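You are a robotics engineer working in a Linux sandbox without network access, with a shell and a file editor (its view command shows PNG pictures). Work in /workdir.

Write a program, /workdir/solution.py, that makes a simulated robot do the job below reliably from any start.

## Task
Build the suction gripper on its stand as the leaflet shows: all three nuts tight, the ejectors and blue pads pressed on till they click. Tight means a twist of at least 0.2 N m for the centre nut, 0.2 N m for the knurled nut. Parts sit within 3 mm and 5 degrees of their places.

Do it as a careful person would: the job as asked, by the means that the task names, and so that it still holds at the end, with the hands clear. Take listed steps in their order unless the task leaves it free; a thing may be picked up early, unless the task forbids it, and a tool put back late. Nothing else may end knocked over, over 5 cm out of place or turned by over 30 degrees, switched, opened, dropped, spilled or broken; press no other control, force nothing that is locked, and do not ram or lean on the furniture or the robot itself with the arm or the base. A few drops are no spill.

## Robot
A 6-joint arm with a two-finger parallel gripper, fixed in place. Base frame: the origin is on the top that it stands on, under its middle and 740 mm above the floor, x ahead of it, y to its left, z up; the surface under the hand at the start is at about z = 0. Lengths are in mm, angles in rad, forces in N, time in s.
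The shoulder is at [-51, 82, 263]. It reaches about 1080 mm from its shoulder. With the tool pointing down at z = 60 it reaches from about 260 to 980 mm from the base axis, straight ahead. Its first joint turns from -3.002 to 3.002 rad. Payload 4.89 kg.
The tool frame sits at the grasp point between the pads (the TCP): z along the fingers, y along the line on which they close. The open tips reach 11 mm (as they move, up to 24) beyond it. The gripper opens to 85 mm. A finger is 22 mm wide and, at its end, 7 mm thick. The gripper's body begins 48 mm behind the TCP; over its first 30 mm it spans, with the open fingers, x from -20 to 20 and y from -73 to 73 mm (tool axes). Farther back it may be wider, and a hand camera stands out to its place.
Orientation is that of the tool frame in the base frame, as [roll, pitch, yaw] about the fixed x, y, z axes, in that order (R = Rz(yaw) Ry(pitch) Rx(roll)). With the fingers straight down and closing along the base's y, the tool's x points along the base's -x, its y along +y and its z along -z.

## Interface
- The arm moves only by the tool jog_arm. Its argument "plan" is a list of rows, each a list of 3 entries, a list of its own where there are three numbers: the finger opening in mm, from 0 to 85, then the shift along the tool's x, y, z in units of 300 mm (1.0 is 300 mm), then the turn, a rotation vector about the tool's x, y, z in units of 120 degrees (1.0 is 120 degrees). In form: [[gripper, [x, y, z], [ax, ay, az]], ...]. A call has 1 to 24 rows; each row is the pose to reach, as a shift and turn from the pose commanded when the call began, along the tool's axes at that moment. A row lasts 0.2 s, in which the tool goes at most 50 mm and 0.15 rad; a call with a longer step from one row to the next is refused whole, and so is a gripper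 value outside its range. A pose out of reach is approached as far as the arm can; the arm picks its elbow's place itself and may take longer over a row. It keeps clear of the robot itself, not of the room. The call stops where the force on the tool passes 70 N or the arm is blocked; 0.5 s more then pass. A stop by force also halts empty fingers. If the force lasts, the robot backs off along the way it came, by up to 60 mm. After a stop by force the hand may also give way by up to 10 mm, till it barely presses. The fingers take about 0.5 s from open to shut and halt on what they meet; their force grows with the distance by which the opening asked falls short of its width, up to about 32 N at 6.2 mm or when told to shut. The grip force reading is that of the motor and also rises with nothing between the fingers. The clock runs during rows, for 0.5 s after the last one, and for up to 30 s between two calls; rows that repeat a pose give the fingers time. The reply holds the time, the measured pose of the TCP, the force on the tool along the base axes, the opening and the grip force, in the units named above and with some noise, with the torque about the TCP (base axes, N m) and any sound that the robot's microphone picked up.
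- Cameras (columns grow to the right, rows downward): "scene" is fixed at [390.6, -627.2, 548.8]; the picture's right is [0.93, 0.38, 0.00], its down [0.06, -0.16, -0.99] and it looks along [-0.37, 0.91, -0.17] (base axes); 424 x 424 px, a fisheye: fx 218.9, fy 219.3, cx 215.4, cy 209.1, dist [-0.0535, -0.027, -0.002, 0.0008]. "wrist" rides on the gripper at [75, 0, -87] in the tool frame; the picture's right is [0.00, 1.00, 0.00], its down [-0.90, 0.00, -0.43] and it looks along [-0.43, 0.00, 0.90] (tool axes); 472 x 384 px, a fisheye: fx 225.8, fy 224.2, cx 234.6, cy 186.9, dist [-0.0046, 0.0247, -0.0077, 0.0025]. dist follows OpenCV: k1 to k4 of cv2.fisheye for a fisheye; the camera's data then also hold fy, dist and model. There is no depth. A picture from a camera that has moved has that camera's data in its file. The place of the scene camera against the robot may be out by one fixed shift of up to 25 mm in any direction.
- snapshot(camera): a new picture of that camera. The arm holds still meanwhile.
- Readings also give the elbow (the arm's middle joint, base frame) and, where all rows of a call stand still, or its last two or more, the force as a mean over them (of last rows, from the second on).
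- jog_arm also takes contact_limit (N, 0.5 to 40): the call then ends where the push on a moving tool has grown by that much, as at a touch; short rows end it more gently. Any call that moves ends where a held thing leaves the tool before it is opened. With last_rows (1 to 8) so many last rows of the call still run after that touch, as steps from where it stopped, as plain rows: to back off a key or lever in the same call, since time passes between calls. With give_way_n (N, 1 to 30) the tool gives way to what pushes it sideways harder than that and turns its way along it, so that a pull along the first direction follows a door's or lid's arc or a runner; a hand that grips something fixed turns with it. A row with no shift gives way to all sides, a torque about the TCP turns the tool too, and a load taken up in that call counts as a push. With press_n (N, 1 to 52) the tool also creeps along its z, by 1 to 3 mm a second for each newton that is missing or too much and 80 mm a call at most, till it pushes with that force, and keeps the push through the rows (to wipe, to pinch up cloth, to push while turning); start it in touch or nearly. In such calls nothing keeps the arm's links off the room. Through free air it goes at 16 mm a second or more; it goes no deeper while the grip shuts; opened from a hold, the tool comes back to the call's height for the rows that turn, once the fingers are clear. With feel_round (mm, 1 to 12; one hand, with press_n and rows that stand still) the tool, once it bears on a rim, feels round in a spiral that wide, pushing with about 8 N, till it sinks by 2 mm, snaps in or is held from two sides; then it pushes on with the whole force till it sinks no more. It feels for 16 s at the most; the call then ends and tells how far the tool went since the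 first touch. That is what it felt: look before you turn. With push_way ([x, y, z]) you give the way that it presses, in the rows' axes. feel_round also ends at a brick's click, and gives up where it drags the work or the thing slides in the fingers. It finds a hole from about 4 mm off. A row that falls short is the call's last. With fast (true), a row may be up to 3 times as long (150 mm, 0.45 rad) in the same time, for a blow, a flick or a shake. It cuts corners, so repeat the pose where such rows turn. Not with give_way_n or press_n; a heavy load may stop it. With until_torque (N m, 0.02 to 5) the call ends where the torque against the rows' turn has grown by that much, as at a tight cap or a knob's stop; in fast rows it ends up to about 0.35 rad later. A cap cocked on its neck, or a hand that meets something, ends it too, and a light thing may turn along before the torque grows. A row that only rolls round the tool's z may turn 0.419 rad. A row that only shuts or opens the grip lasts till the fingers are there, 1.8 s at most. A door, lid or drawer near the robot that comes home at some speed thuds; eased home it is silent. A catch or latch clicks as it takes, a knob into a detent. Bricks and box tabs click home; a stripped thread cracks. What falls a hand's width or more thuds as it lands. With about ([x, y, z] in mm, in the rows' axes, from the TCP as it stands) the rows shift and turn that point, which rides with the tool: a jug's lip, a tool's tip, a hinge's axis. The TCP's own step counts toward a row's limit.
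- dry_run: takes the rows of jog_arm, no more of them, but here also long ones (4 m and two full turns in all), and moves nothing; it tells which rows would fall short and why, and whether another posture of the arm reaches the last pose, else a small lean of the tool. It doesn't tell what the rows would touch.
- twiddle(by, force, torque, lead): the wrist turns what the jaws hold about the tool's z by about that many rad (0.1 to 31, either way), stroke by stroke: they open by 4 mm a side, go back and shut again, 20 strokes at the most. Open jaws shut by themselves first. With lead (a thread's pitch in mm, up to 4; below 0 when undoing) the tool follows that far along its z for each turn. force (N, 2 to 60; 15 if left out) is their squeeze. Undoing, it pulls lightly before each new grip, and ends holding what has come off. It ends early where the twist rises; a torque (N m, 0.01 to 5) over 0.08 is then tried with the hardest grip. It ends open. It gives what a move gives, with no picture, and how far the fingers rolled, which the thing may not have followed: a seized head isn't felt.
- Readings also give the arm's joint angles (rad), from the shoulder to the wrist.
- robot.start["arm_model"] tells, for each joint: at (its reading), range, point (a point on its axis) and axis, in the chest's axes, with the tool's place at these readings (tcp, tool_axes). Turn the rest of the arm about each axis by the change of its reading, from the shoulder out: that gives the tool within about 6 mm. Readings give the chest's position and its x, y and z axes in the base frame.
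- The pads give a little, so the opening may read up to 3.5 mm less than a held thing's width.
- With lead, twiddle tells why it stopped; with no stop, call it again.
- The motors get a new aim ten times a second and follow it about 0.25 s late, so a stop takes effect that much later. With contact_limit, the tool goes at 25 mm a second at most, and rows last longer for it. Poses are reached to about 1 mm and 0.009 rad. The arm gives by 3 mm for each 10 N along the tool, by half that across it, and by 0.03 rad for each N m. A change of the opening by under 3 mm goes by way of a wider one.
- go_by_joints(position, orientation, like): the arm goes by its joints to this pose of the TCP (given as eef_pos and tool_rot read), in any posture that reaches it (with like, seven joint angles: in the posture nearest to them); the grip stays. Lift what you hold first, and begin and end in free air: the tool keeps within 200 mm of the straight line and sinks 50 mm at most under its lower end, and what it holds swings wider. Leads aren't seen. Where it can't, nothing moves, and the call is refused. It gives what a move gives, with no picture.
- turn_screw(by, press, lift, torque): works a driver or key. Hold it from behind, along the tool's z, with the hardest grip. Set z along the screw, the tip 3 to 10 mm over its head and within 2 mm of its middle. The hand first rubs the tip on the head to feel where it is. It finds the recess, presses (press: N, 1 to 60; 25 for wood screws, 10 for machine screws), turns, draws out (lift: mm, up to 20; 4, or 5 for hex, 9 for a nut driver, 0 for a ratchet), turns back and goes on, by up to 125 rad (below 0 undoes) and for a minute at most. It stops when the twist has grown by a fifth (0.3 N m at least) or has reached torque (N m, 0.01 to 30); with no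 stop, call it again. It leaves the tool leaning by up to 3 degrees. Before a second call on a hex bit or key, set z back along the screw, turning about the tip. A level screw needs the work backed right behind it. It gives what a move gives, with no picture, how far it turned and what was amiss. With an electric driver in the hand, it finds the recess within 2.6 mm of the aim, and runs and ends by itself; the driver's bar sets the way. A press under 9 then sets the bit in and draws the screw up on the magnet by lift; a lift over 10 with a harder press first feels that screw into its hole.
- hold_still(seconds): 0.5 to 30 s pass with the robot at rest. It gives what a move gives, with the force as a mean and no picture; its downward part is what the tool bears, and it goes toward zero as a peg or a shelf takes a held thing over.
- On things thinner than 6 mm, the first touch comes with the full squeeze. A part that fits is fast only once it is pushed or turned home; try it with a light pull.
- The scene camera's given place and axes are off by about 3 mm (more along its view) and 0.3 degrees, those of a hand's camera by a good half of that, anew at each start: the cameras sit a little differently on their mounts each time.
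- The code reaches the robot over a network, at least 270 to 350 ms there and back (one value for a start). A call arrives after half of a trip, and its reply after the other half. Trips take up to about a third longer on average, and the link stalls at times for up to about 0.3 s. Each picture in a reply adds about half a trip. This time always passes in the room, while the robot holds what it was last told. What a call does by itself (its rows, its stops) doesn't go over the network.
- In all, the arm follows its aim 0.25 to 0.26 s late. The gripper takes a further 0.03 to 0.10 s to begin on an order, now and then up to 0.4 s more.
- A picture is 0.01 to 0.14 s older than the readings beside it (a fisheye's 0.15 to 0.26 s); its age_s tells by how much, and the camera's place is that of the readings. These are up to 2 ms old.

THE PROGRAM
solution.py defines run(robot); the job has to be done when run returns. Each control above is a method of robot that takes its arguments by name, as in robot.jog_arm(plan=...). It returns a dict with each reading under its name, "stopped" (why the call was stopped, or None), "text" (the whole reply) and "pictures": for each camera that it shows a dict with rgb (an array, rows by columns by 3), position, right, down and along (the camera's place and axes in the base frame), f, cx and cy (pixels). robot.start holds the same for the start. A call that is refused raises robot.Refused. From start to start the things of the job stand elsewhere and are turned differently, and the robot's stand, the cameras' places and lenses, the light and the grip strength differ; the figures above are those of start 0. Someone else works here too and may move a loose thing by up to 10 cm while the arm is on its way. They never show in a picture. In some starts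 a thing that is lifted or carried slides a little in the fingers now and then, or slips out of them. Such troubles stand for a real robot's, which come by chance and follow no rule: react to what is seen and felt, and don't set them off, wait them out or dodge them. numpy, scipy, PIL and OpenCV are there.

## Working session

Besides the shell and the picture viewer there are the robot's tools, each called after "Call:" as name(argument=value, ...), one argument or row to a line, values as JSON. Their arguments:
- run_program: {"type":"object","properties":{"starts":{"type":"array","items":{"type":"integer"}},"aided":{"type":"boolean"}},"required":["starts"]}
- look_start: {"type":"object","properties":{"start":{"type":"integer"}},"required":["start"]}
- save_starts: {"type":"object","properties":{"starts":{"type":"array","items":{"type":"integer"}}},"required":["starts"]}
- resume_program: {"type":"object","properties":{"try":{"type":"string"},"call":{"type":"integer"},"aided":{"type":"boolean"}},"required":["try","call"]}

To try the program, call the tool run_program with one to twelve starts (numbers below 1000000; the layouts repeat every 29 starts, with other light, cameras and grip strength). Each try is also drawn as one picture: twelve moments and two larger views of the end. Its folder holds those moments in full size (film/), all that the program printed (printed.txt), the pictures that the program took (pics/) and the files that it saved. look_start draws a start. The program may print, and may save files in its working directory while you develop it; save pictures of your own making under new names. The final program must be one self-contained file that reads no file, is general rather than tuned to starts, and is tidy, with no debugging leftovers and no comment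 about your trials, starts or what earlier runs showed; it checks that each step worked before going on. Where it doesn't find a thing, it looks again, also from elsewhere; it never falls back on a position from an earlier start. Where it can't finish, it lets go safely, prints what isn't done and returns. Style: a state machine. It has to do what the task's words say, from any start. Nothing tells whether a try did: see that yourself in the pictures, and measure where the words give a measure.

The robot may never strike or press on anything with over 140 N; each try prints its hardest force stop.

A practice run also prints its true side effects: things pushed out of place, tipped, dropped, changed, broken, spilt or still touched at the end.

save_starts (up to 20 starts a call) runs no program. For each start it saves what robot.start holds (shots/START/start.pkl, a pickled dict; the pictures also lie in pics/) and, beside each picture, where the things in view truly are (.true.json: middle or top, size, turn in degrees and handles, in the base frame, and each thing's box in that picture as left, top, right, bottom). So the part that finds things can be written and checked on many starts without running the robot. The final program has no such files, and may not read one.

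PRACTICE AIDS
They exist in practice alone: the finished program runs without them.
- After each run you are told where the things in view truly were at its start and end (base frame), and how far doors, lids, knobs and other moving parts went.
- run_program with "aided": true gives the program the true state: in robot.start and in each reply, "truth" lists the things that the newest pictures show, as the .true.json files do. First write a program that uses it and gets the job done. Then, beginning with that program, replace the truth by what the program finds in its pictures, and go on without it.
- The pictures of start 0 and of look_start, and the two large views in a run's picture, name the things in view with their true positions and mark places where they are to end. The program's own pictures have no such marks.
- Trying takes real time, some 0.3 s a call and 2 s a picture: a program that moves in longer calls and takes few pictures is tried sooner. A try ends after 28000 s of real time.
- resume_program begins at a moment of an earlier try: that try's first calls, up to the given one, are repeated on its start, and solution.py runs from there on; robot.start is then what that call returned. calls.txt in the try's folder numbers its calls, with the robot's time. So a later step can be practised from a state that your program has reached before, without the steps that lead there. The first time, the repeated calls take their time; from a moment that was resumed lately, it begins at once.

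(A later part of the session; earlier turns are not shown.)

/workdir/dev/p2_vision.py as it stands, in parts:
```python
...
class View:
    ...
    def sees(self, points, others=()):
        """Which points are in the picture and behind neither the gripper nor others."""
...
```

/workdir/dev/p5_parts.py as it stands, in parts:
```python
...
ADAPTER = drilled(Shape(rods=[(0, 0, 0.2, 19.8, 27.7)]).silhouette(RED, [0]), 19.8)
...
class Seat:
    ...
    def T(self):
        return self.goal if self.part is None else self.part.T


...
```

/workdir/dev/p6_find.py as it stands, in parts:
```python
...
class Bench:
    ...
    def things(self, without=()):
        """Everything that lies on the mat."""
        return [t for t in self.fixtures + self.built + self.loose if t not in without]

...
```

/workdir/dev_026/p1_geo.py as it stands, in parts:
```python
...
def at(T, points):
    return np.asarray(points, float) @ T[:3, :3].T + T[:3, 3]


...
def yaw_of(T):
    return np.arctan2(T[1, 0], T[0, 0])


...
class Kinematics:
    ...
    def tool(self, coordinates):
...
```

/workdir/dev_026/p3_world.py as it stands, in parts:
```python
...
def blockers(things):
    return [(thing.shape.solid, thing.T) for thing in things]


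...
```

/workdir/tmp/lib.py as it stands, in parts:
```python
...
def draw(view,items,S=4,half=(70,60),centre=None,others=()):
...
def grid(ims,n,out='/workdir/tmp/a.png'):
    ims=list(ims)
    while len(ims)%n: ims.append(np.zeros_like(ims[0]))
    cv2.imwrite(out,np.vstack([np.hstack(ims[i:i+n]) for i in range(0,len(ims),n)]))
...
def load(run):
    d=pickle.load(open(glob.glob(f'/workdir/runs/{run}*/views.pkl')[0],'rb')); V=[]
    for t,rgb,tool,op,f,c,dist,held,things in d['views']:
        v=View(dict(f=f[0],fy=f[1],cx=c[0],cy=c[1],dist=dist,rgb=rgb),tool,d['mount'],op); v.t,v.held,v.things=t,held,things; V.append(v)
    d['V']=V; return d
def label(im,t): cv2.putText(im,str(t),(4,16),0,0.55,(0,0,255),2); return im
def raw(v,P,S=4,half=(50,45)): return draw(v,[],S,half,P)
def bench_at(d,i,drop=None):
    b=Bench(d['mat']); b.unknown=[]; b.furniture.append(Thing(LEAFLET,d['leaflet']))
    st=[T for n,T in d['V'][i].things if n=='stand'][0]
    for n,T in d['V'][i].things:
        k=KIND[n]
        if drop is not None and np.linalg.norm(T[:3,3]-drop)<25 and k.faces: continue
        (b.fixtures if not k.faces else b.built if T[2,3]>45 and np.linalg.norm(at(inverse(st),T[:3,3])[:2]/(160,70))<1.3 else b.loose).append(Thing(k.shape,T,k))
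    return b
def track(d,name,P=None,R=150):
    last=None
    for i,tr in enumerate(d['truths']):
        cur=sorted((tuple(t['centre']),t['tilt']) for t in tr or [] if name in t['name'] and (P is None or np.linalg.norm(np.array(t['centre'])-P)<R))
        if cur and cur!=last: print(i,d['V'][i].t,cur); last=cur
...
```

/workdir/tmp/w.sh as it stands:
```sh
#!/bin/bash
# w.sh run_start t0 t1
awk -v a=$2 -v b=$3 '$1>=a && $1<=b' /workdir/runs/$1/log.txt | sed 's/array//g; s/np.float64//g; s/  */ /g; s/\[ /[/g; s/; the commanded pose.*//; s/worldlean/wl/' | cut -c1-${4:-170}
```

```bash
cd /workdir && cat dev/p2_vision.py; grep -n "reply" runs/029_start22/log.txt | grep -v "contact\|torque asked\|snap\|pushes with\|felt round" | cut -c1-220 | head -30; cat runs/029_start22/printed.txt | tail -30 | cut -c1-200
```

```text
# -------------------------------------------------------------------- vision

ANY = (0, 0, 0)
LIGHT, PALE, DARK = (0.5, 0.3, 0.2), (0.7, -0.2, 0.4), (-0.25, -0.5, -0.25)
RED, GREEN, BLUE, GOLD = (0.5, -0.7, -0.1), (-1.0, 1.0, 0.0), (-0.3, -0.5, 0.8), (0.4, 0.3, -0.8)
HOLE = (-0.8, -0.1, -0.1)
GRAZING = 0.2


def circle(z, radius, x=0.0, y=0.0):
    """Points, tangents and outward directions."""
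    count = int(np.clip(4 * radius, 14, 80))
    out = np.array([heading(2 * PI * i / count) for i in range(count)])
    return (x, y, z) + radius * out, np.cross(UP, out), out


def segment(begin, end):
    """Points and tangents."""
    begin, end = np.array(begin, float), np.array(end, float)
    length, along = np.linalg.norm(end - begin), unit(end - begin)
    steps = np.linspace(2, length - 2, int(np.clip(length / 2, 8, 60)))
    return begin + steps[:, None] * along, np.tile(along, (len(steps), 1))


class Shape:
    """A solid and the edges that it shows.  A cue is the mix of red, green and
    blue in which the inner side of an edge is the brighter one."""

    def __init__(self, boxes=(), rods=()):
        self.solid = Solid(boxes, rods)
        self.tops, self.corners, self.flanks = np.zeros((0, 14)), np.zeros((0, 10)), np.zeros((0, 7))

    def skin(self):
        return self.solid.skin(7)

    @staticmethod
    def _rows(table, *columns):
        count = len(columns[0])
        return np.vstack([table, np.hstack([np.broadcast_to(c, (count, np.shape(c)[-1])) for c in columns])])

    def ring(self, z, radius, cue, x=0.0, y=0.0, wall=0.0, face=1):
        """A circle on a top face (or, at -1, a bottom face), with a wall of that height behind it."""
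        self.tops = self._rows(self.tops, *circle(z, radius, x, y), cue, [wall, face])
        return self

    def line(self, begin, end, out, cue, wall=0.0):
        self.tops = self._rows(self.tops, *segment(begin, end), out, cue, [wall, 1])
        return self

    def rim(self, z, half_x, half_y, cue, wall=0.0):
        """A rectangle round a top face, with a wall of that height under it."""
        for s in (-1, 1):
            self.line((s * half_x, -half_y, z), (s * half_x, half_y, z), (s, 0, 0), cue, wall)
            self.line((-half_x, s * half_y, z), (half_x, s * half_y, z), (0, s, 0), cue, wall)
        return self

    def flank(self, z0, z1, radius, cue, x=0.0, y=0.0):
        """The two sides of an upright rod."""
        heights = np.linspace(z0, z1, max(3, int((z1 - z0) / 1.5)))
        self.flanks = self._rows(self.flanks, np.outer(heights, UP) + (x, y, 0), [radius], cue)
        return self

    def silhouette(self, cue, pieces, steepest=1.0):
        """The outline of these pieces of the solid, for any line of sight that rises no more than that."""
        for i in pieces:
            (x, y, z), half = self.solid.middle[i], self.solid.half[i]
            if i >= self.solid.rods:
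                corners = [circle(z + s * half[2], half[0], x, y)[:2] for s in (-1, 1)]
                if half[2] > 3:
                    self.flank(z - half[2] + 1, z + half[2] - 1, half[0], cue, x, y)
            else:
                ends = [np.array(signs) for signs in itertools.product((-1, 1), repeat=3)]
                corners = [segment(a * half + (x, y, z), b * half + (x, y, z))
                           for a, b in itertools.combinations(ends, 2) if a @ b == 1]
            for points, along in corners:
                self.corners = self._rows(self.corners, points, along, cue, [steepest])
        return self

    def _top_edges(self, eye, pixel):
        """A wall that faces the eye has a foot, and a crease that may not show;
        the two are left out where they blur into one."""
        rows = self.tops[unit(eye - self.tops[:, :3])[:, 2] * self.tops[:, 13] > GRAZING]
        (wall, face), sight = rows[:, 12:].T, eye - rows[:, :3]
        rows = np.c_[rows[:, :12], np.ones(len(rows))]
        facing = (sight * rows[:, 6:9]).sum(1)
        width = wall * facing / np.hypot(facing, sight[:, 2]) / np.linalg.norm(sight, axis=1) / pixel
        feet, creases = rows[width > 2.8], rows[width > 2.8]
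        feet[:, 2] -= (wall * face)[width > 2.8]
        creases[:, 9:] = 0
        return [rows[width < 0.5], feet, creases]

    def _flank_edges(self, eye):
        toward = (eye - self.flanks[:, :3]) * (1, 1, 0)
        ratio = self.flanks[:, 3:4] / np.maximum(np.linalg.norm(toward, axis=1, keepdims=True), 1e-6)
        seen = ratio[:, 0] < 0.4
        flanks, toward, ratio = self.flanks[seen], unit(toward[seen]), ratio[seen]
        for side in (-1, 1):
            out = ratio * toward + side * np.sqrt(1 - ratio ** 2) * np.cross(UP, toward)
            yield np.column_stack([flanks[:, :3] + flanks[:, 3:4] * out, 0 * out + UP,
                                   out, flanks[:, 4:], np.ones(len(out))])

    def _silhouette_edges(self, eye):
        corners = self.corners[unit(eye - self.corners[:, :3])[:, 2] <= self.corners[:, 9]]
        points = corners[:, :3]
        out = unit(np.cross(corners[:, 3:6], eye - points))
        left, right = (self.solid.covers(points + s * out, eye) for s in (-0.1, 0.1))
        out[right] *= -1
        return np.column_stack([corners[:, :6], out, corners[:, 6:9], np.ones(len(out))])[left != right]

    def edges(self, eye, pixel):
        """Rows of point, tangent, outward direction, cue and whether the edge has to show."""
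        return np.vstack([*self._top_edges(eye, pixel), *self._flank_edges(eye), self._silhouette_edges(eye)])


def given_pose(picture):
    axes = np.column_stack([picture[k] for k in ("right", "down", "along")])
    return pose(picture["position"], Rotation.from_matrix(axes).as_matrix())


class View:
    """One fisheye picture, taken at this tool pose.  mount is the camera's pose on the tool."""

    def __init__(self, picture, tool, mount, opening):
        self.focal = np.array([picture["f"], picture["fy"]])
        self.centre = np.array([picture["cx"], picture["cy"]])
        self.dist = np.array(picture["dist"])
        self.rgb = np.asarray(picture["rgb"], np.uint8)
        self.tool, self.opening, self.gain = tool, opening, 1.0
        self.remount(mount)
        self._slopes = None

    def remount(self, mount):
        self.pose = self.tool @ mount
        self.eye = self.pose[:3, 3]
        self.clear = np.zeros(self.rgb.shape[:2], np.uint8)
        cv2.circle(self.clear, tuple(int(c) for c in self.centre), self.rgb.shape[1] // 2 - 2, 1, -1)
        for skin in gripper_solid(self.opening).skins(20):
            cv2.fillConvexPoly(self.clear, cv2.convexHull(np.int32(self.project(at(self.tool, skin)) + 0.5)), 0)
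        self.clear = cv2.erode(self.clear, np.ones((7, 7)), borderValue=0).astype(bool)

    def _stretch(self, angle):
        square, k = angle * angle, self.dist
        return 1 + square * (k[0] + square * (k[1] + square * (k[2] + square * k[3])))

    def project(self, points, camera=None):
        camera = self.pose if camera is None else camera
        q = (points - camera[:3, 3]) @ camera[:3, :3]
        radius = np.maximum(np.hypot(q[..., 0], q[..., 1]), 1e-9)
        angle = np.minimum(np.arctan2(radius, q[..., 2]), 1.45)
        scale = angle * self._stretch(angle) / radius
        return self.centre + self.focal * q[..., :2] * scale[..., None]

    def rays(self, pixels):
        xy = (np.asarray(pixels, float) - self.centre) / self.focal
        radius = angle = np.maximum(np.linalg.norm(xy, axis=-1, keepdims=True), 1e-9)
        for _ in range(8):
            angle = radius / self._stretch(angle)
        return np.concatenate([xy * np.sin(angle) / radius, np.cos(angle)], -1) @ self.pose[:3, :3].T

    def on_plane(self, pixels, height):
        rays = self.rays(pixels)
        return self.eye + rays * (height - self.eye[2]) / np.minimum(rays[..., 2:], -1e-3)

    def sees(self, points, others=()):
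        """Which points are in the picture and behind neither the gripper nor others."""
        pixels = np.clip(np.int32(self.project(points) + 0.5), 0, np.array(self.clear.shape[::-1]) - 1)
        seen = self.clear[pixels[..., 1], pixels[..., 0]]
        for solid, T in others:
            back = inverse(T)
            local, eye = at(back, points[seen]), at(back, self.eye)
            near = np.linalg.norm(np.cross(unit(local - eye), eye), axis=1) < solid.radius + 2
            if near.any():
                near[near] = solid.hides(local[near], eye)
                seen[seen] = ~near
        return seen

    def colours(self, points):
        return self.sample(self.rgb, self.project(points)).astype(float)

    @staticmethod
    def sample(image, pixels):
        count = pixels.size // 2
        grid = np.resize(pixels.astype(np.float32), (count // 256 + 1, 256, 2))
        values = cv2.remap(image, grid, None, cv2.INTER_CUBIC, borderMode=cv2.BORDER_REPLICATE)
        return values.reshape(-1, 3)[:count].reshape(*pixels.shape[:-1], 3)

    def contrast(self, pixels, normals, cues):
        """Edge strength at pixels (n, m, 2) across normals (n, 2), in grey levels a pixel."""
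        if self._slopes is None:
            smooth = cv2.GaussianBlur(self.rgb.astype(np.float32), (0, 0), 0.5)
            self._slopes = [cv2.Scharr(smooth, -1, *d, scale=1 / 32) for d in ((1, 0), (0, 1))]
        slope = self.gain * sum(self.sample(s, pixels) * normals[:, None, i, None] for i, s in enumerate(self._slopes))
        return np.where(cues.any(1)[:, None], -np.einsum("nmc,nc->nm", slope, cues),
                        np.sqrt((slope ** 2).mean(2)))


class Outline:
    """The edges of a shape that one view should show, and where it shows them."""

    def __init__(self, shape, T, view, others=()):
        rows = shape.edges(at(inverse(T), view.eye), 1 / view.focal[0])
        rows = rows[view.sees(at(T, rows[:, :3]), [(shape.solid, T), *others])]
        self.view, self.points, self.cues, self.due = view, rows[:, :3], rows[:, 9:12], rows[:, 12] > 0
        self.pixels = view.project(at(T, self.points))
        along = unit(view.project(at(T, self.points + 0.2 * rows[:, 3:6])) - self.pixels)
        out = view.project(at(T, self.points + 0.2 * rows[:, 6:9])) - self.pixels
        normals = along[:, ::-1] * (1, -1)
        self.normals = normals * np.where((normals * out).sum(1) < 0, -1, 1)[:, None]
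        self.found, self.weights = self.pixels, np.zeros(len(rows))

    def search(self, reach):
        """Looks that many pixels to each side of every point for its edge."""
        if not len(self.points):
            return self
        pitch = 0.25 if reach < 2.5 else 0.5
        steps = np.arange(-reach - 0.5, reach + 0.51, pitch)
        strength = self.view.contrast(self.pixels[:, None] + steps[:, None] * self.normals[:, None],
                                      self.normals, self.cues)
        before, here, after = strength[:, :-2], strength[:, 1:-1], strength[:, 2:]
        peaks = np.where((here >= before) & (here > after), np.maximum(here, 0), 0)
        best = (peaks * np.exp(-0.7 * (steps[1:-1] / reach) ** 2)).argmax(1)
        rows = np.arange(len(best))
        before, here, after = before[rows, best], here[rows, best], after[rows, best]
        fine = np.clip(0.5 * (after - before) / np.maximum(2 * here - before - after, 1e-6), -1, 1)
        self.found = self.pixels + (steps[1:-1][best] + pitch * fine)[:, None] * self.normals
        self.weights = np.clip((peaks[rows, best] - 2.5) / 8, 0, 1)
        return self

    def best_shift(self, reach):
        """The share of the outline that meets edges at the best shift within reach, and that shift in pixels."""
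        steps = np.arange(-reach, reach + 1, 1.5)
        shifts, due = np.stack(np.meshgrid(steps, steps), -1).reshape(-1, 2), np.flatnonzero(self.due)[::2]
        if len(due) < 6:
            return 0.0, shifts[0]
        strength = self.view.contrast(self.pixels[due, None] + shifts, self.normals[due], self.cues[due])
        shares = np.clip(strength / 10, -0.3, 1).sum(0) / max(len(due), 12)
        return shares.max(), shifts[shares.argmax()]

    def misses(self, T, camera=None):
        return ((self.view.project(at(T, self.points), camera) - self.found) * self.normals).sum(-1)

    def slopes(self, T, pivot):
        """How the misses change with each of the six steps of a pivot that carries T."""
        moved = np.array([at(pivot @ step @ inverse(pivot) @ T, self.points) for step in SMALL_STEPS])
        return ((self.view.project(moved) - self.pixels) * self.normals).sum(-1).T / SMALL


SMALL = FIXED = 1e-5
SMALL_STEPS = [nudged(np.eye(4), step) for step in SMALL * np.eye(6)]
LOOSE = np.array([20, 20, 20, 0.3, 0.3, 0.3])


def solve(misses, slopes, weights, scale, off, spread):
    """The step that best cancels the misses (pixels), discounting those beyond scale,
    for unknowns that stand at off and are expected within spread of zero."""
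    stiffness = (0.5 / np.asarray(spread, float)) ** 2
    step = np.zeros(len(off))
    for _ in range(5):
        trust = weights / (1 + ((misses + slopes @ step) / scale) ** 2) ** 2
        step = -np.linalg.solve(slopes.T @ (trust[:, None] * slopes) + np.diag(stiffness),
                                slopes.T @ (trust * misses) + stiffness * off)
    return step


def fit(shape, T, views, others=(), spread=LOOSE, reaches=(5, 3, 2, 1.5), pivot=None):
    """The pose near T at which the shape's edges lie on those in the views, and the share
    of its edges found there.  spread is the play in the axes of the pivot, level if not given."""
    pivot = anchor = level(T[:3, 3], yaw_of(T)) if pivot is None else pivot
    carried = inverse(pivot) @ T
    for reach in reaches:
        outlines = [Outline(shape, T, view, others).search(reach) for view in views]
        weights = np.concatenate([o.weights for o in outlines])
        if weights.sum() < 6:
            return T, 0.0
        misses = np.concatenate([o.misses(T) for o in outlines])
        slopes = np.vstack([o.slopes(T, pivot) for o in outlines])
        pivot = nudged(pivot, solve(misses, slopes, weights, 0.55 * reach, gap(anchor, pivot), spread))
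        T = pivot @ carried
    hits = np.concatenate([(np.minimum(2 * o.weights, 1) * (np.abs(o.misses(T)) < 0.8))[o.due] for o in outlines])
    return T, hits.sum() / max(len(hits), 25)


def calibrate(shape, T, views, mount):
    """The camera's pose on the tool and the pose of a level shape, from views of it."""
    first_mount, first_T = mount, T
    spread = np.array([5, 5, 6, 0.006, 0.006, 0.006, 20, 20, FIXED, FIXED, FIXED, 0.2])
    for reach in (8, 6, 4, 3, 2, 1.5, 1.5):
        outlines = [Outline(shape, T, view).search(reach) for view in views]
        misses = np.concatenate([o.misses(T) for o in outlines])
        by_mount = [np.concatenate([o.misses(T, o.view.pose @ step) for o in outlines]) for step in SMALL_STEPS]
        slopes = np.hstack([(np.array(by_mount) - misses).T / SMALL, np.vstack([o.slopes(T, T) for o in outlines])])
        weights = np.concatenate([o.weights for o in outlines])
        step = solve(misses, slopes, weights, 0.55 * reach, np.r_[gap(first_mount, mount), gap(first_T, T)], spread)
        mount, T = nudged(mount, step[:6]), nudged(T, step[6:])
        for view in views:
            view.remount(mount)
    return mount, T, np.average(np.abs(misses) < 0.8, weights=weights)
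148:  471.4     reply ['fingers rolled: 18.5', 'strokes: 7']
154:  541.9     reply ['fingers rolled: 15.882', 'strokes: 6']
282:  860.4     reply ['heard: thud']
283:  862.2     reply ['heard: thud, thud']
330: 1010.2     reply ['stopped in row 5: the force on the tool passed its limit at 119 N (the readings are from after the stop); the ']
332: 1012.6     reply ['stopped in row 2: the force on the tool passed its limit at 93 N (the readings are from after the stop); the c']
355: 1101.1     reply ['heard: thud']
393: 1261.7     reply ['fingers rolled: 18.151', 'strokes: 7']
399: 1337.8     reply ['fingers rolled: 18.675', 'strokes: 7']
191 INJECT pad at [135. 112.  41.]
196 put_aside: the pad slipped out of the fingers
717 pick: the fingers didn't close on the pad plate
747 INJECT pad plate at [-282. -166.   68.]
753 put_on: the pad plate slipped out of the fingers
811 INJECT knurled nut at [-123.   -0.  129.]
816 put_on: the knurled nut slipped out of the fingers
829 fasten: the knurled nut isn't in its seat
859 INJECT knurled nut at [-160.  -69.  154.]
864 put_on: the knurled nut slipped out of the fingers
937 pick: the knurled nut can't be measured steadily
980 pick: the knurled nut can't be measured steadily
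1013 put_aside: something lies on the spot
1022 INJECT knurled nut at [-96.  -3. 144.]
1027 put_aside: the knurled nut slipped out of the fingers
1099 INJECT knurled nut at [-65. 111. 163.]
1104 put_aside: the knurled nut slipped out of the fingers
1863 the knurled nut is nowhere to be seen
not done: knurled nut, ejector, ejector, pad, pad, pad, pad, pad, pad, pad, pad
```

```bash
cd /workdir && tmp/w.sh 029_start22 855 1030 190
```

```text
 858.7 INJECT knurled nut [-160.41 -68.82 154. ]
 860.4 reply ['heard: thud']
 862.2 reply ['heard: thud, thud']
 863.5 SAY put_on: the knurled nut slipped out of the fingers
 868.4 look 93
 879.7 look 94
 879.7 detect 2 []
 895.5 look 95
 898.6 look 96
 908.6 look 97
 912.6 look 98
 918.4 look 99
 921.7 look 100
 921.7 plan knurled nut [278.98 391.07 103.82] tilt 90 aside False ('cost 4.8 sq 0 flip 0 open 40 back 48 wl 50', 'tip', ([0.77, -2.87, 6.22])) cpu 1.2
 928.2 look 101
 928.2 refresh True [1.21 -13.8 9.58 -90. -0.01 -0.01]
 928.2 plan knurled nut [273.97 399.33 90.02] tilt 0 aside False ('cost 0.0 sq 1 flip 0 open 40 back 48 wl 0', 'tip', ([0. , -0. , 3.1])) cpu 0.3
 933.1 look 102
 933.1 refresh True [-4.52 -7.55 13.8 29.82 110.24 110.24]
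 933.1 plan knurled nut [275.03 408.07 103.82] tilt 90 aside False ('cost 5.1 sq 0 flip 0 open 40 back 48 wl 29', 'tip', ([-0. , -2.18, 8.38])) cpu 1.2
 937.1 look 103
 937.1 refresh True [0. 0.2 4.79 90. 0. -0. ]
 937.1 plan knurled nut [274.51 403.3 104.02] tilt 180 aside False ('cost 6.1 sq 0 flip 0 open 40 back 48 wl 29', 'tip', ([0.32, 1.18, 9.57])) cpu 8.5
 937.1 SAY pick: the knurled nut can't be measured steadily
 937.1 plan knurled nut [274.51 403.3 104.02] tilt 180 aside False ('cost 6.1 sq 0 flip 0 open 40 back 48 wl 29', 'tip', ([0.32, 1.18, 9.57])) cpu 9.2
 964.2 look 104
 964.2 refresh True [-0.31 -8.69 0.2 -90. 0.43 -0.43]
 964.2 plan knurled nut [275.15 411.98 103.82] tilt 90 aside False ('cost 5.5 sq 0 flip 0 open 40 back 48 wl 29', 'tip', ([-0. , -0.44, 9.36])) cpu 1.0
 974.7 look 105
 974.7 refresh True [1.42 -10.04 15.15 -117.81 -3.72 3.75]
 974.7 plan knurled nut [275.06 396.76 93.79] tilt 28 aside False ('cost 0.4 sq 1 flip 0 open 40 back 48 wl 28', 'tip', ([-0. , 0. , 3.1])) cpu 0.1
 980.2 look 106
 980.2 refresh True [-0.57 4.4 -1.89 27.9 4.19 1.02]
 980.2 plan knurled nut [275.02 399.78 90.02] tilt 0 aside False ('cost 0.0 sq 1 flip 0 open 40 back 48 wl 0', 'tip', ([-0. , 0. , 3.1])) cpu 0.7
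 980.2 SAY pick: the knurled nut can't be measured steadily
 980.2 plan knurled nut [275.02 399.78 90.02] tilt 0 aside False ('cost 0.0 sq 1 flip 0 open 40 back 48 wl 0', 'tip', ([-0. , 0. , 3.1])) cpu 0.9
 984.4 look 107
 984.4 refresh True [-0.67 9.12 12.19 91.34 -0.24 -0.24]
 984.4 plan knurled nut [275.09 408.93 102.22] tilt 91 aside False ('cost 5.1 sq 0 flip 0 open 40 back 48 wl 29', 'tip', ([-0. , -2.21, 8.43])) cpu 1.2
 988.8 look 108
 988.8 refresh True [-0.4 0.07 3.01 -0. 1.18 -0.03]
 990.9 settle [0.03 -0.06 0.13 -0.02 -0. 0.12] 2.1 s
 995.2 feel [0.08 -0.38 0.09]
 996.5 grip 16.6 26.5 [0.13 -0.51 1.22]
 996.5 look 109
 996.5 hold q 0.28 change [0. 0. 0. 0. 0. 0.] mid [-0.08 0. 21.14] w 26.5
 999.0 feel [-0.07 -0.26 0.63]
 1007.4 look 110
 1007.4 hold q 0.72 change [-12.75 0.09 1.64 0.17 35.55 2.53] mid [-1.04 -0.29 23.22] w 26.5
 1010.2 reply ['stopped in row 5: the force on the tool passed its limit at 119 N (the readings are from after the stop); the ']
 1011.2 feel touched [39.76 0.23 8.31]
 1012.6 reply ['stopped in row 2: the force on the tool passed its limit at 93 N (the readings are from after the stop); the c']
 1012.6 SAY put_aside: something lies on the spot
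 1014.2 look 111
 1014.2 hold q 0.58 change [-0. -0. 0.44 0. 0. 0.27] mid [-1.03 -0.28 22.79] w 26.2
 1022.1 INJECT knurled nut [-95.68 -2.98 143.71]
 1027.0 SAY put_aside: the knurled nut slipped out of the fingers
```

```bash
cd /workdir && tmp/w.sh 029_start11 270 420 170 | grep -v look; echo; for s in 0 6 7 9 12 17 20 21 22 25 27; do echo "== $s"; awk '/plan flange adapter/{f=1} f{print} /flange adapter is on/{exit}' runs/029_start$s/log.txt | grep "hold q\|press\|INJECT" | sed 's/  */ /g; s/\[ /[/g' | cut -c1-130 | head -9; done
```

```text
 270.8 feel touched [-0.12 0.06 -5.59]
 273.8 refresh True [0.05 0.4 -0. -0. 0. 0. ]
 273.8 SAY put the pad aside
 273.8 plan knurled nut [206.44 420.3 -0. ] tilt 0 aside True ('cost 0.0 sq 0 flip 0 open 40 back 48 wl 0', 'tip', ([0. , 0. , 3.1])) cpu 0.9
 277.6 refresh True [0.3 -0.59 0. 0. -0. -0.01]
 280.8 settle [0.6 -0.55 -0.27 0.21 0. 0.23] 3.2 s
 285.1 feel [-0.88 0.09 -0.37]
 286.4 grip 16.6 25.6 [-0.02 0.27 0.17]
 286.4 hold q 0.64 change [0.35 0.08 -0. -0. -0. -0. ] mid [0.53 -0.08 17.6 ] w 25.6
 288.9 feel [-0.21 0.04 -0.97]
 290.9 hold q 0.81 change [0. -0.06 -0.11 0. -0. -0. ] mid [0.53 -0.02 17.71] w 25.6
 295.8 feel touched [-0.1 -0.21 -4.41]
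 298.8 refresh True [-0.14 0.26 -0. -0. 0. -0.01]
 298.8 SAY put the knurled nut aside
 298.8 plan flange adapter [457.06 274.02 -0. ] tilt 0 aside False ('cost 0.0 sq 1 flip 0 open 68 back 48 wl 0', 'tip', ([-0., -0., 4.])) cpu 0.4
 304.0 refresh True [-0.83 0.81 -2.37 -1.38 -0.35 -0.31]
 304.0 plan flange adapter [458.18 274.33 -2.37] tilt 1 aside False ('cost 0.1 sq 1 flip 0 open 68 back 48 wl 1', 'tip', ([-0., -0., 4.])) cpu 0.4
 307.2 refresh True [0.56 0.51 0.01 -0. 0. -0.17]
 310.3 settle [-0.23 -1.13 -0.72 -0.08 0.06 0.08] 3.1 s
 314.6 feel [0.05 0.58 0.5 ]
 316.0 grip 44.5 55.6 [-0.12 -0.03 0.21]
 316.0 hold q 0.66 change [0.51 0.28 -0. 0. 0. -0.22] mid [-0.56 -0.29 13.38] w 55.6
 318.5 feel [-0.84 0.63 -0.72]
 321.8 hold q 0.69 change [0. 0.02 0.13 0. 0. -0.19] mid [-0.56 -0.31 13.25] w 55.6
 327.0 settle [0.26 -0.1 -0.05 -0.02 0.11 -0.09] 5.2 s
 329.6 press 10 {} off [0.76 0.59 43.65] tilt 0.1 yaw 0.1 F [-0.62 0.63 6.07]
 332.1 press 10 {} off [0.86 0.59 43.65] tilt 0.1 yaw 0.1 F [-0.65 -0.54 9.15]
 332.1 hold q 0.52 change [0. -0.26 -2.12 0. 0. -0.93] mid [-0.56 -0.06 15.37] w 55.6
 341.1 reply ['the tool went since the first touch: [3.2, -0.1, -46.8]', 'stopped in row 2: it sank and bears again, or is held from two sides
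 341.1 press 10 {'feel_round': 3} off [0.72 -1.52 -5.07] tilt 2.3 yaw -1.0 F [-1.37 0.15 3.6 ]
 342.4 press 1 {} off [0.72 -1.52 -5.07] tilt 2.3 yaw -1.0 F [-0.02 0.04 -0.12]
 346.5 feel [-0.33 -1.44 -0.04]
 346.5 SAY put_on: the flange adapter didn't go on
 348.0 hold q 0.64 change [0. 0.27 2.6 0. 0. -0.21] mid [-0.56 -0.34 12.77] w 55.6
 351.3 hold q 0.71 change [-0. 0.03 -0.02 0. 0. 0.04] mid [-0.56 -0.37 12.79] w 55.6
 356.4 feel touched [0.22 0.04 -2.52]
 359.4 refresh True [0.46 -0.9 -2.3 -1.04 -0.54 0.65]
 359.4 SAY put the flange adapter aside
 359.4 plan flange adapter [458.58 321.22 -2.31] tilt 1 aside False ('cost 0.0 sq 1 flip 0 open 68 back 48 wl 1', 'tip', ([-0., -0., 4.])) cpu 0.6
 363.1 refresh True [-0.83 -0.3 0. 0. -0. 0.12]
 366.1 settle [0.34 -0.16 0.06 0.04 -0.03 0.08] 3.0 s
 370.2 feel [0.54 -0.47 0.07]
 371.6 grip 44.5 56.0 [-0.58 -0.08 0.47]
 371.6 hold q 0.76 change [0.39 0.17 -0. 0. 0. -0.07] mid [-0.93 -0.17 13.81] w 56.0
 374.0 feel [0.4 0.23 -0.72]
 377.7 hold q 0.89 change [0. -0.07 0.12 0. 0. -0.05] mid [-0.93 -0.1 13.69] w 56.0
 382.7 settle [-0.32 0.06 0.49 -0.09 0.11 -0.19] 5.0 s
 385.2 press 10 {} off [0.6 -0.75 26.61] tilt 0.1 yaw 0.1 F [0.76 -1.05 -0.87]
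 387.7 press 10 {} off [0.87 -1.02 0.21] tilt 0.1 yaw 0.1 F [0.88 -1.25 -0.79]
 389.0 press 2 {} off [1.07 -0.92 -1.39] tilt 0.1 yaw 0.1 F [0.74 -0.99 -1.35]
 392.2 height -2.038707340565786
 392.2 SAY the flange adapter is on
 392.2 plan cross beam [352.64 487.56 5.85] tilt 15 aside False ('cost 1.0 sq 1 flip 0 open 52 back 48 wl 15', 'tip', ([0., 0., 5.])) cpu 0.3
 398.2 refresh True [0.24 -0.21 -0.17 0.1 0.01 0.06]
 401.1 settle [-0.23 0.16 -0.47 0.15 -0.26 0.19] 2.9 s
 405.4 feel [-0.61 0.27 0. ]
 406.8 grip 29.0 40.1 [0.58 -0.05 -0.24]
 406.8 hold q 0.95 change [1.13 0.33 0.08 0.93 0.01 -0.28] mid [-0.52 0.02 21.41] w 40.1
 409.4 feel [0.22 -0.07 0.02]
 419.4 INJECT flip

== 0
 224.2 hold q 0.67 change [-0.09 -0.05 -0. -0. -0. -0.24] mid [0.01 0.05 15.1 ] w 55.9
 229.1 hold q 0.65 change [0. -0.14 -0.73 0. -0. 0.19] mid [0.01 0.19 15.83] w 55.9
 235.7 press 10 {} off [0.81 0.01 25.97] tilt 0.1 yaw 0.1 F [-0.32 -0.12 -1.09]
 238.1 press 10 {} off [0.74 0.08 -0.63] tilt 0.1 yaw 0.1 F [-0.34 0.27 -0.8 ]
 239.4 press 2 {} off [0.74 0.08 -0.63] tilt 0.1 yaw 0.1 F [-0.09 0.26 1.29]
== 6
 279.4 hold q 0.63 change [0.13 0.04 -0. 0. -0. -0.27] mid [0.44 -0.03 12.8 ] w 55.8
 285.8 hold q 0.72 change [0. 0.01 -0.19 -0. -0. -0.06] mid [0.44 -0.04 12.99] w 55.8
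 294.3 press 10 {} off [-0.06 0.4 25.71] tilt 0.1 yaw 0.2 F [0.28 -0.28 -0.95]
 296.7 press 10 {} off [0.41 0.23 -0.29] tilt 0.0 yaw 0.2 F [0.23 -0.01 -0.81]
 298.0 press 2 {} off [0.34 0.3 -0.29] tilt 0.0 yaw 0.2 F [0.42 0.12 0.8 ]
== 7
 373.9 hold q 0.65 change [0.25 0.09 0. -0. -0. -0.19] mid [-0.82 -0.09 14.4 ] w 56.0
 379.4 hold q 0.74 change [-0. -0.05 -0.22 -0. -0. 0.29] mid [-0.82 -0.04 14.62] w 56.0
 388.2 press 10 {} off [-0.4 0.64 27.18] tilt 0.2 yaw 0.1 F [0.79 -0.25 -0.53]
 390.7 press 10 {} off [-0.11 0.61 26.68] tilt 0.3 yaw 0.6 F [-1.17 0.51 7.49]
 390.7 hold q 0.32 change [0. 0. 0. 0. 0. 0.] mid [-0.82 -0.04 14.62] w 55.7
 397.1 press 10 {'feel_round': 3} off [0.02 0.8 26.68] tilt 0.6 yaw 0.9 F [-0.61 -1.44 7.08]
 397.1 hold q 0.33 change [0. 0. 0. 0. 0. 0.] mid [-0.82 -0.04 14.62] w 55.7
 400.6 press 10 {} off [0.1 0.74 26.38] tilt 0.5 yaw 1.4 F [-1.51 -0.07 7.38]
 400.6 hold q 0.38 change [-0.01 -0.32 4.7 0. -0. -2.78] mid [-0.83 0.25 9.92] w 55.7
== 9
 276.3 hold q 0.74 change [0.02 0.2 0. 0. -0. 0.37] mid [-0.41 -0.2 13.3 ] w 56.1
 282.6 hold q 0.86 change [0. -0.09 -0.22 -0. -0. -0.13] mid [-0.41 -0.11 13.52] w 56.1
 291.4 press 10 {} off [0.5 0.37 24.28] tilt 0.2 yaw 0.0 F [0.08 1.41 -0.9 ]
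 293.9 press 10 {} off [0.76 0.25 -0.02] tilt 0.0 yaw 0.1 F [-0.32 0.97 0.4 ]
 295.2 press 2 {} off [0.41 0.32 -0.02] tilt 0.0 yaw 0.1 F [-0.63 1.11 1.61]
== 12
 313.9 hold q 0.63 change [0.17 0. -0. 0. -0. -0.07] mid [0.6 -0. 13.7] w 55.3
 320.5 hold q 0.71 change [0. -0.06 -0.55 -0. -0. 1.2 ] mid [0.6 0.05 14.25] w 55.3
 327.0 press 10 {} off [0.04 -0.32 22.15] tilt 0.1 yaw 0.2 F [0.35 -0.18 -1.1 ]
 329.5 press 10 {} off [0.35 -0.37 -0.55] tilt 0.1 yaw 0.2 F [-0.88 0.48 1.4 ]
 330.7 press 2 {} off [-0.28 -0.3 -0.55] tilt 0.1 yaw 0.2 F [0.7 -0.63 3.51]
== 17
 416.3 hold q 0.76 change [0.4 0.03 -0. -0. 0. 0.13] mid [-0.65 -0.02 18.06] w 56.0
 423.9 hold q 0.77 change [0. -0.05 0.16 -0. 0. 0.07] mid [-0.65 0.03 17.9 ] w 56.0
 432.7 press 10 {} off [0.19 -0.24 44.3 ] tilt 0.2 yaw -0.2 F [-0.39 0.61 6.63]
 435.2 press 10 {} off [0.19 -0.24 44.2 ] tilt 0.2 yaw -0.2 F [-0.27 0.66 8.67]
 435.2 hold q 0.76 change [0. -0.01 -0.02 -0. 0. 0.19] mid [-0.65 0.04 17.93] w 56.0
 442.1 press 10 {'feel_round': 3} off [1.65 1.26 -2.73] tilt 1.0 yaw 0.2 F [0.35 -0.04 3.02]
 443.4 press 2 {} off [1.55 1.26 -2.73] tilt 1.0 yaw 0.2 F [-0.27 -0.24 0.4 ]
== 20
 190.3 hold q 0.79 change [-0.01 0. -0. 0. -0. 0.1 ] mid [0.37 -0. 13.8 ] w 56.0
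 196.5 hold q 0.77 change [-0. -0.05 0.07 -0. -0. -0.06] mid [0.37 0.04 13.73] w 56.0
 202.9 press 10 {} off [0.76 0.36 29.27] tilt 0.1 yaw -0.1 F [1.03 -0.01 -0.49]
 205.3 press 10 {} off [1.16 0.05 4.27] tilt 0.2 yaw -0.1 F [1.63 -0.12 -0.89]
 207.8 press 10 {} off [1.19 0.36 -2.13] tilt 0.1 yaw -0.1 F [0.21 1.49 6.13]
 209.0 press 2 {} off [0.95 0.5 -2.13] tilt 0.1 yaw -0.1 F [2.27 0.73 2.22]
== 21
 344.1 hold q 0.80 change [-0. 0.1 0. -0. -0. 0.31] mid [-0.43 -0.09 13.53] w 55.5
 349.2 hold q 0.91 change [-0. -0.01 0.15 -0. 0. 0.14] mid [-0.43 -0.09 13.39] w 55.5
 358.0 press 10 {} off [-0.52 -0.75 25.91] tilt 0.1 yaw -0.0 F [-0.64 -0.26 -1. ]
 360.5 press 10 {} off [-0.81 -0.89 6.31] tilt 0.1 yaw -0.0 F [-1.12 -1.43 -0.58]
 362.9 press 10 {} off [-0.53 -1. -2.09] tilt 0.2 yaw -0.0 F [-0.81 -0.4 5.69]
 364.2 press 2 {} off [-1.38 -0.71 -1.89] tilt 0.2 yaw 0.1 F [0.02 -0.86 3.75]
== 22
 261.0 hold q 0.63 change [-0.55 -0.2 -0. -0. -0. 0.05] mid [0.66 0.2 13.9 ] w 55.3
 265.9 hold q 0.54 change [0.01 -0.07 -0.84 -0. -0. 1.71] mid [0.66 0.25 14.74] w 55.3
 270.5 press 10 {} off [0.26 -0. 25.66] tilt 0.0 yaw 0.4 F [-0.23 0.36 1.37]
 273.0 press 10 {} off [0.76 -0.1 18.66] tilt 0.0 yaw 0.4 F [-0.93 0.36 3.81]
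 275.5 press 10 {} off [0.16 -0. 10.76] tilt 0.0 yaw 0.4 F [-0.34 0.12 4.01]
 277.9 press 10 {} off [0.56 -0.1 3.26] tilt 0.0 yaw 0.4 F [-0.03 -0.24 3.93]
 280.4 press 10 {} off [0.36 -0. -0.44] tilt 0.0 yaw 0.4 F [-0.94 0.59 6.22]
 281.7 press 2 {} off [0.36 -0. -0.34] tilt 0.0 yaw 0.4 F [-0.2 -0.41 2.38]
== 25
 414.4 hold q 0.78 change [0.95 0.56 -0. 0. 0. -0.1 ] mid [-0.82 -0.56 18.01] w 55.8
 460.6 hold q 0.56 change [0.63 0.36 -0. -0. -0. 0.54] mid [-0.24 -0.35 17.93] w 56.8
 466.4 INJECT flange adapter [0.03 -2.35 121.17]
 573.2 hold q 0.92 change [0.65 0.88 -0.09 1.2 -0.56 -0.2 ] mid [0.08 -0.49 19. ] w 39.9
 577.0 hold q 0.95 change [0. -0.02 0.01 -0. 0. -0.01] mid [0.08 -0.46 18.99] w 39.9
 583.4 hold q 0.95 change [0.08 -0.03 -0.03 -0.09 -0.1 0.01] mid [0.03 -0.47 19.02] w 39.9
 588.7 hold q 0.94 change [0.06 0.07 -0.05 0.12 -0.09 -0.01] mid [-0. -0.49 19.07] w 39.9
 595.0 hold q 0.95 change [0.03 -0. 0.02 0.01 -0.04 0.01] mid [-0.02 -0.48 19.05] w 39.9
 600.1 hold q 0.95 change [-0.03 0.01 0.06 0.04 0.01 0.01] mid [0.01 -0.48 18.99] w 39.9
== 27
 202.8 hold q 0.65 change [0.25 0.25 0. 0. 0. 0.33] mid [0.11 -0.25 13.7 ] w 55.6
 208.8 hold q 0.66 change [0. 0.03 -0.29 -0. -0. -0.06] mid [0.11 -0.27 13.99] w 55.6
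 217.6 press 10 {} off [-0.39 -0.32 21.71] tilt 0.2 yaw -0.1 F [0.31 0.06 -1.49]
 220.0 press 10 {} off [-0.04 -0.6 -0.39] tilt 0.2 yaw -0.1 F [-0.65 0.1 1.91]
 221.2 press 2 {} off [-0.24 -0.4 -0.39] tilt 0.2 yaw -0.1 F [-0.25 0.16 3.44]
```

```bash
cd /workdir && cat > tmp/a1.py <<'E'
exec(open('/workdir/tmp/lib.py').read())
ims=[]
for run,ts in (('029_start11',(304.0,316.0,332.1)),('029_start7',(379.4,390.7,400.6))):
    d=load(run)
    for t in ts:
        i=min(range(len(d['V'])),key=lambda i:abs(d['V'][i].t-t)); v=d['V'][i]
        if v.held is not None: T=v.tool@v.held
        else: T=[T for n,T in v.things if n=='flange adapter'][0]
        print(run,i,v.t,[ (x['centre'],x['tilt'],x.get('turn')) for x in d['truths'][i] if 'adapter' in x['name']], at(T,(0,0,10)), np.degrees(yaw_of(T)))
        ims.append(label(draw(v,[(ADAPTER,T)],3,(80,75),at(T,(0,0,15))),t))
grid(ims,3)
E
OMP_NUM_THREADS=1 python3 tmp/a1.py
```

```text
029_start11 47 304.0 [([457.0, 274.0, 10.0], 0, None)] [457.06 274.02  10.  ] -119.94200765005367
029_start11 49 316.0 [([457.0, 274.0, 10.0], 0, None)] [458.69 273.89   7.41] -120.50407789019786
029_start11 51 332.1 [([272.0, 500.0, 106.0], 8, None)] [274.49 500.35 103.5 ] -90.0555698536962
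029_start7 55 379.4 [([509.0, 193.0, 132.0], 0, None)] [509.95 193.02 132.12] 45.02995636331343
029_start7 56 390.7 [([513.0, 194.0, 90.0], 0, None)] [512.9  193.96  86.78] 45.68919543966866
029_start7 58 400.6 [([514.0, 194.0, 90.0], 1, None)] [512.99 194.51  86.45] 46.442994488773294
```

View /workdir/tmp/a.png

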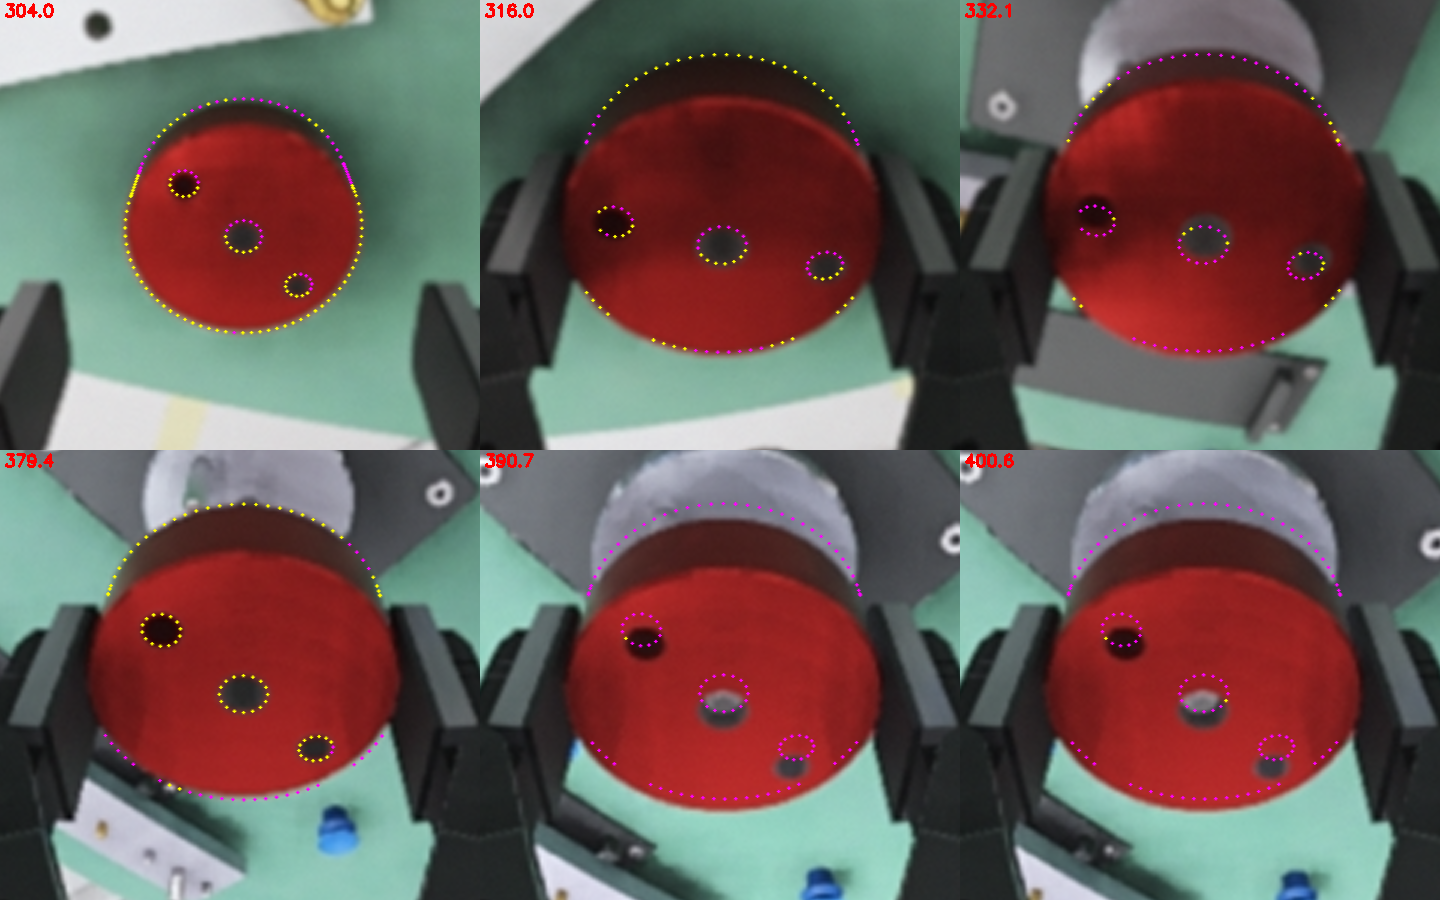

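```bash
cd /workdir && tmp/w.sh 029_start25 405 720 170 | grep -v "look\|settle\|feel \[" | head -80; cat > tmp/a2.py <<'E'
exec(open('/workdir/tmp/lib.py').read())
d=load('029_start25'); track(d,'adapter'); track(d,'beam')
E
OMP_NUM_THREADS=1 python3 tmp/a2.py | cut -c1-150 | tail -40
```

```text
 405.9 refresh True [-0.14 0.11 0. -0. 0.01 -0.29]
 414.4 grip 44.5 55.8 [-0.14 0.47 1.19]
 414.4 hold q 0.78 change [0.95 0.56 -0. 0. 0. -0.1 ] mid [-0.82 -0.56 18.01] w 55.8
 419.5 reply ['stopped in row 7: the held thing left the tool
 421.1 SAY put_on: the flange adapter slipped out of the fingers
 436.2 height None
 436.2 SAY fasten: the flange adapter isn't in its seat
 443.2 detect 2 [('flange adapter', ([433.32, 88.94, -3.03]), 4)]
 443.2 plan flange adapter [433.32 88.94 -3.03] tilt 4 aside False ('cost 0.8 sq 1 flip 0 open 68 back 48 wl 4', 'tip', ([0., 0., 8.])) cpu 0.2
 452.2 refresh True [2.18 0.13 -0.09 -0.04 -0.07 -1.13]
 460.6 grip 44.5 56.8 [-0.13 0.11 1.24]
 460.6 hold q 0.56 change [0.63 0.36 -0. -0. -0. 0.54] mid [-0.24 -0.35 17.93] w 56.8
 466.4 INJECT flange adapter [0.03 -2.35 121.17]
 472.1 SAY put_on: the flange adapter slipped out of the fingers
 484.6 height None
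 484.6 SAY fasten: the flange adapter isn't in its seat
 489.9 detect 2 []
 557.7 detect 14 []
 557.7 plan cross beam [597.53 109.74 14.38] tilt 2 aside True ('cost 0.1 sq 0 flip 0 open 52 back 48 wl 1', 'tip', ([0., 0., 2.])) cpu 0.3
 565.9 refresh True [0.42 -0.21 0.13 0.73 0.17 0. ]
 573.2 grip 29.0 39.9 [-0.46 -0.21 0.56]
 573.2 hold q 0.92 change [0.65 0.88 -0.09 1.2 -0.56 -0.2 ] mid [0.08 -0.49 19. ] w 39.9
 577.0 hold q 0.95 change [0. -0.02 0.01 -0. 0. -0.01] mid [0.08 -0.46 18.99] w 39.9
 580.5 feel touched [-0.85 -0.57 -19.69]
 582.0 SAY put_aside: something lies on the spot
 583.4 hold q 0.95 change [0.08 -0.03 -0.03 -0.09 -0.1 0.01] mid [0.03 -0.47 19.02] w 39.9
 588.7 hold q 0.94 change [0.06 0.07 -0.05 0.12 -0.09 -0.01] mid [-0. -0.49 19.07] w 39.9
 592.1 feel touched [-0.2 -0.97 -19.71]
 593.5 SAY put_aside: something lies on the spot
 595.0 hold q 0.95 change [0.03 -0. 0.02 0.01 -0.04 0.01] mid [-0.02 -0.48 19.05] w 39.9
 600.1 hold q 0.95 change [-0.03 0.01 0.06 0.04 0.01 0.01] mid [0.01 -0.48 18.99] w 39.9
 603.4 feel touched [0.18 0.64 -18.93]
 604.9 SAY put_aside: something lies on the spot
 606.4 hold q 0.92 change [-0.09 -0.05 -0.03 -0.11 0.31 0.07] mid [-0.01 -0.47 19.02] w 39.9
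 617.8 hold q 0.94 change [-0.14 -0.11 0.19 -0.28 0.1 0.01] mid [0.1 -0.46 18.83] w 39.9
 622.6 feel touched [0.02 0.83 -3.56]
 625.5 refresh True [-0.62 0.53 0.28 0.2 0.22 0.16]
 625.5 SAY put the cross beam aside
 636.8 detect 2 []
 708.3 detect 14 []
0 3.7 [((435.0, 83.0, 10.0), 0)]
61 422.6 [((434.0, 89.0, 10.0), 0)]
68 472.1 [((475.0, 226.0, 102.0), 26)]
0 3.7 [((597.0, 110.0, 33.0), 0)]
88 573.2 [((598.0, 110.0, 33.0), 0)]
89 577.0 [((597.0, 92.0, 59.0), 0)]
90 583.4 [((597.0, 91.0, 100.0), 1)]
91 588.7 [((543.0, 62.0, 58.0), 1)]
92 595.0 [((538.0, 65.0, 99.0), 1)]
93 600.1 [((498.0, 21.0, 57.0), 1)]
94 606.4 [((499.0, 21.0, 99.0), 1)]
95 617.8 [((527.0, 614.0, 58.0), 0)]
96 625.5 [((527.0, 614.0, 17.0), 0)]
```

```bash
cd /workdir && tmp/w.sh 029_start9 395 900 190 | grep -v "look\|settle\|feel \[" | head -50; cat > tmp/a2.py <<'E'
exec(open('/workdir/tmp/lib.py').read())
d=load('029_start9'); track(d,'centre nut')
P=np.array([457,339,13.])
idx=[i for i,v in enumerate(d['V']) if v.t>413]
b=bench_at(d,idx[3])
print([(t.kind.name,t.T[:3,3]) for t in b.things() if np.linalg.norm(t.T[:2,3]-P[:2])<130])
vs=[(i,d['V'][i]) for i in idx if d['V'][i].sees(P[None],blockers(b.things()))[0]]
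vs=sorted(vs,key=lambda p:np.linalg.norm(p[1].eye-P))[:12]
grid([label(raw(v,P,4,(45,40)),f'{i} {v.t:.0f}') for i,v in vs],4)
E
OMP_NUM_THREADS=1 python3 tmp/a2.py | cut -c1-350 | tail -40
```

```text
 395.1 refresh True [-0.7 -13.8 9.23 -90. -0.02 -0.02]
 395.1 plan centre nut [545.05 92.75 -0. ] tilt 0 aside False ('cost 0.0 sq 1 flip 0 open 40 back 48 wl 0', 'tip', ([0. , -0. , 3.1])) cpu 0.4
 400.2 refresh True [0.1 -0.77 -0. -0. -0. 0.01]
 408.1 grip 16.6 26.8 [-0.09 -0.16 0.31]
 408.1 hold q 0.95 change [0.62 0.2 -0. 0. 0. -0. ] mid [-0.93 -0.2 17.1 ] w 26.8
 412.8 INJECT centre nut [-2.17 -0.46 120.6 ]
 414.4 reply ['heard: thud']
 417.8 SAY put_on: the centre nut slipped out of the fingers
 430.0 height None
 430.0 SAY fasten: the centre nut isn't in its seat
 435.3 detect 2 []
 524.8 detect 14 []
 524.8 plan pad plate [411.2 -39.89 2.53] tilt 2 aside True ('cost 0.1 sq 0 flip 0 open 68 back 48 wl 2', 'tip', ([0. , -0. , 1.5])) cpu 0.5
 532.8 refresh True [-0.12 -0.04 -0.22 0.44 0.13 -0.09]
 540.3 grip 45.0 56.2 [0.26 -0.2 0.43]
 540.3 hold q 0.89 change [0.45 0.13 1.11 -0.26 -0.17 -0.01] mid [0.57 -0.21 16.52] w 56.2
 544.8 hold q 0.91 change [0.01 -0.03 -0.06 0.02 -0.05 0.06] mid [0.58 -0.17 16.58] w 56.2
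 549.4 feel touched [0.36 0.5 -5.44]
 552.5 refresh True [-0.64 0.37 0.2 0.58 -0.07 -0.18]
 552.5 SAY put the pad plate aside
 559.8 detect 2 []
 638.3 detect 14 []
 704.4 detect 14 []
 783.8 detect 14 []
 860.2 detect 14 []
 860.2 SAY the centre nut is nowhere to be seen
 867.4 cpu 99.945213093
0 3.8 [((540.0, 106.0, 7.0), 0)]
47 321.9 [((546.0, 94.0, 8.0), 4)]
54 369.1 [((545.0, 93.0, 7.0), 0)]
59 408.1 [((545.0, 94.0, 7.0), 1)]
60 417.8 [((457.0, 339.0, 13.0), 90)]
[('pad', array([481.36, 326.13,   0.06])), ('pad', array([443.1 , 283.62,  -0.  ]))]
```

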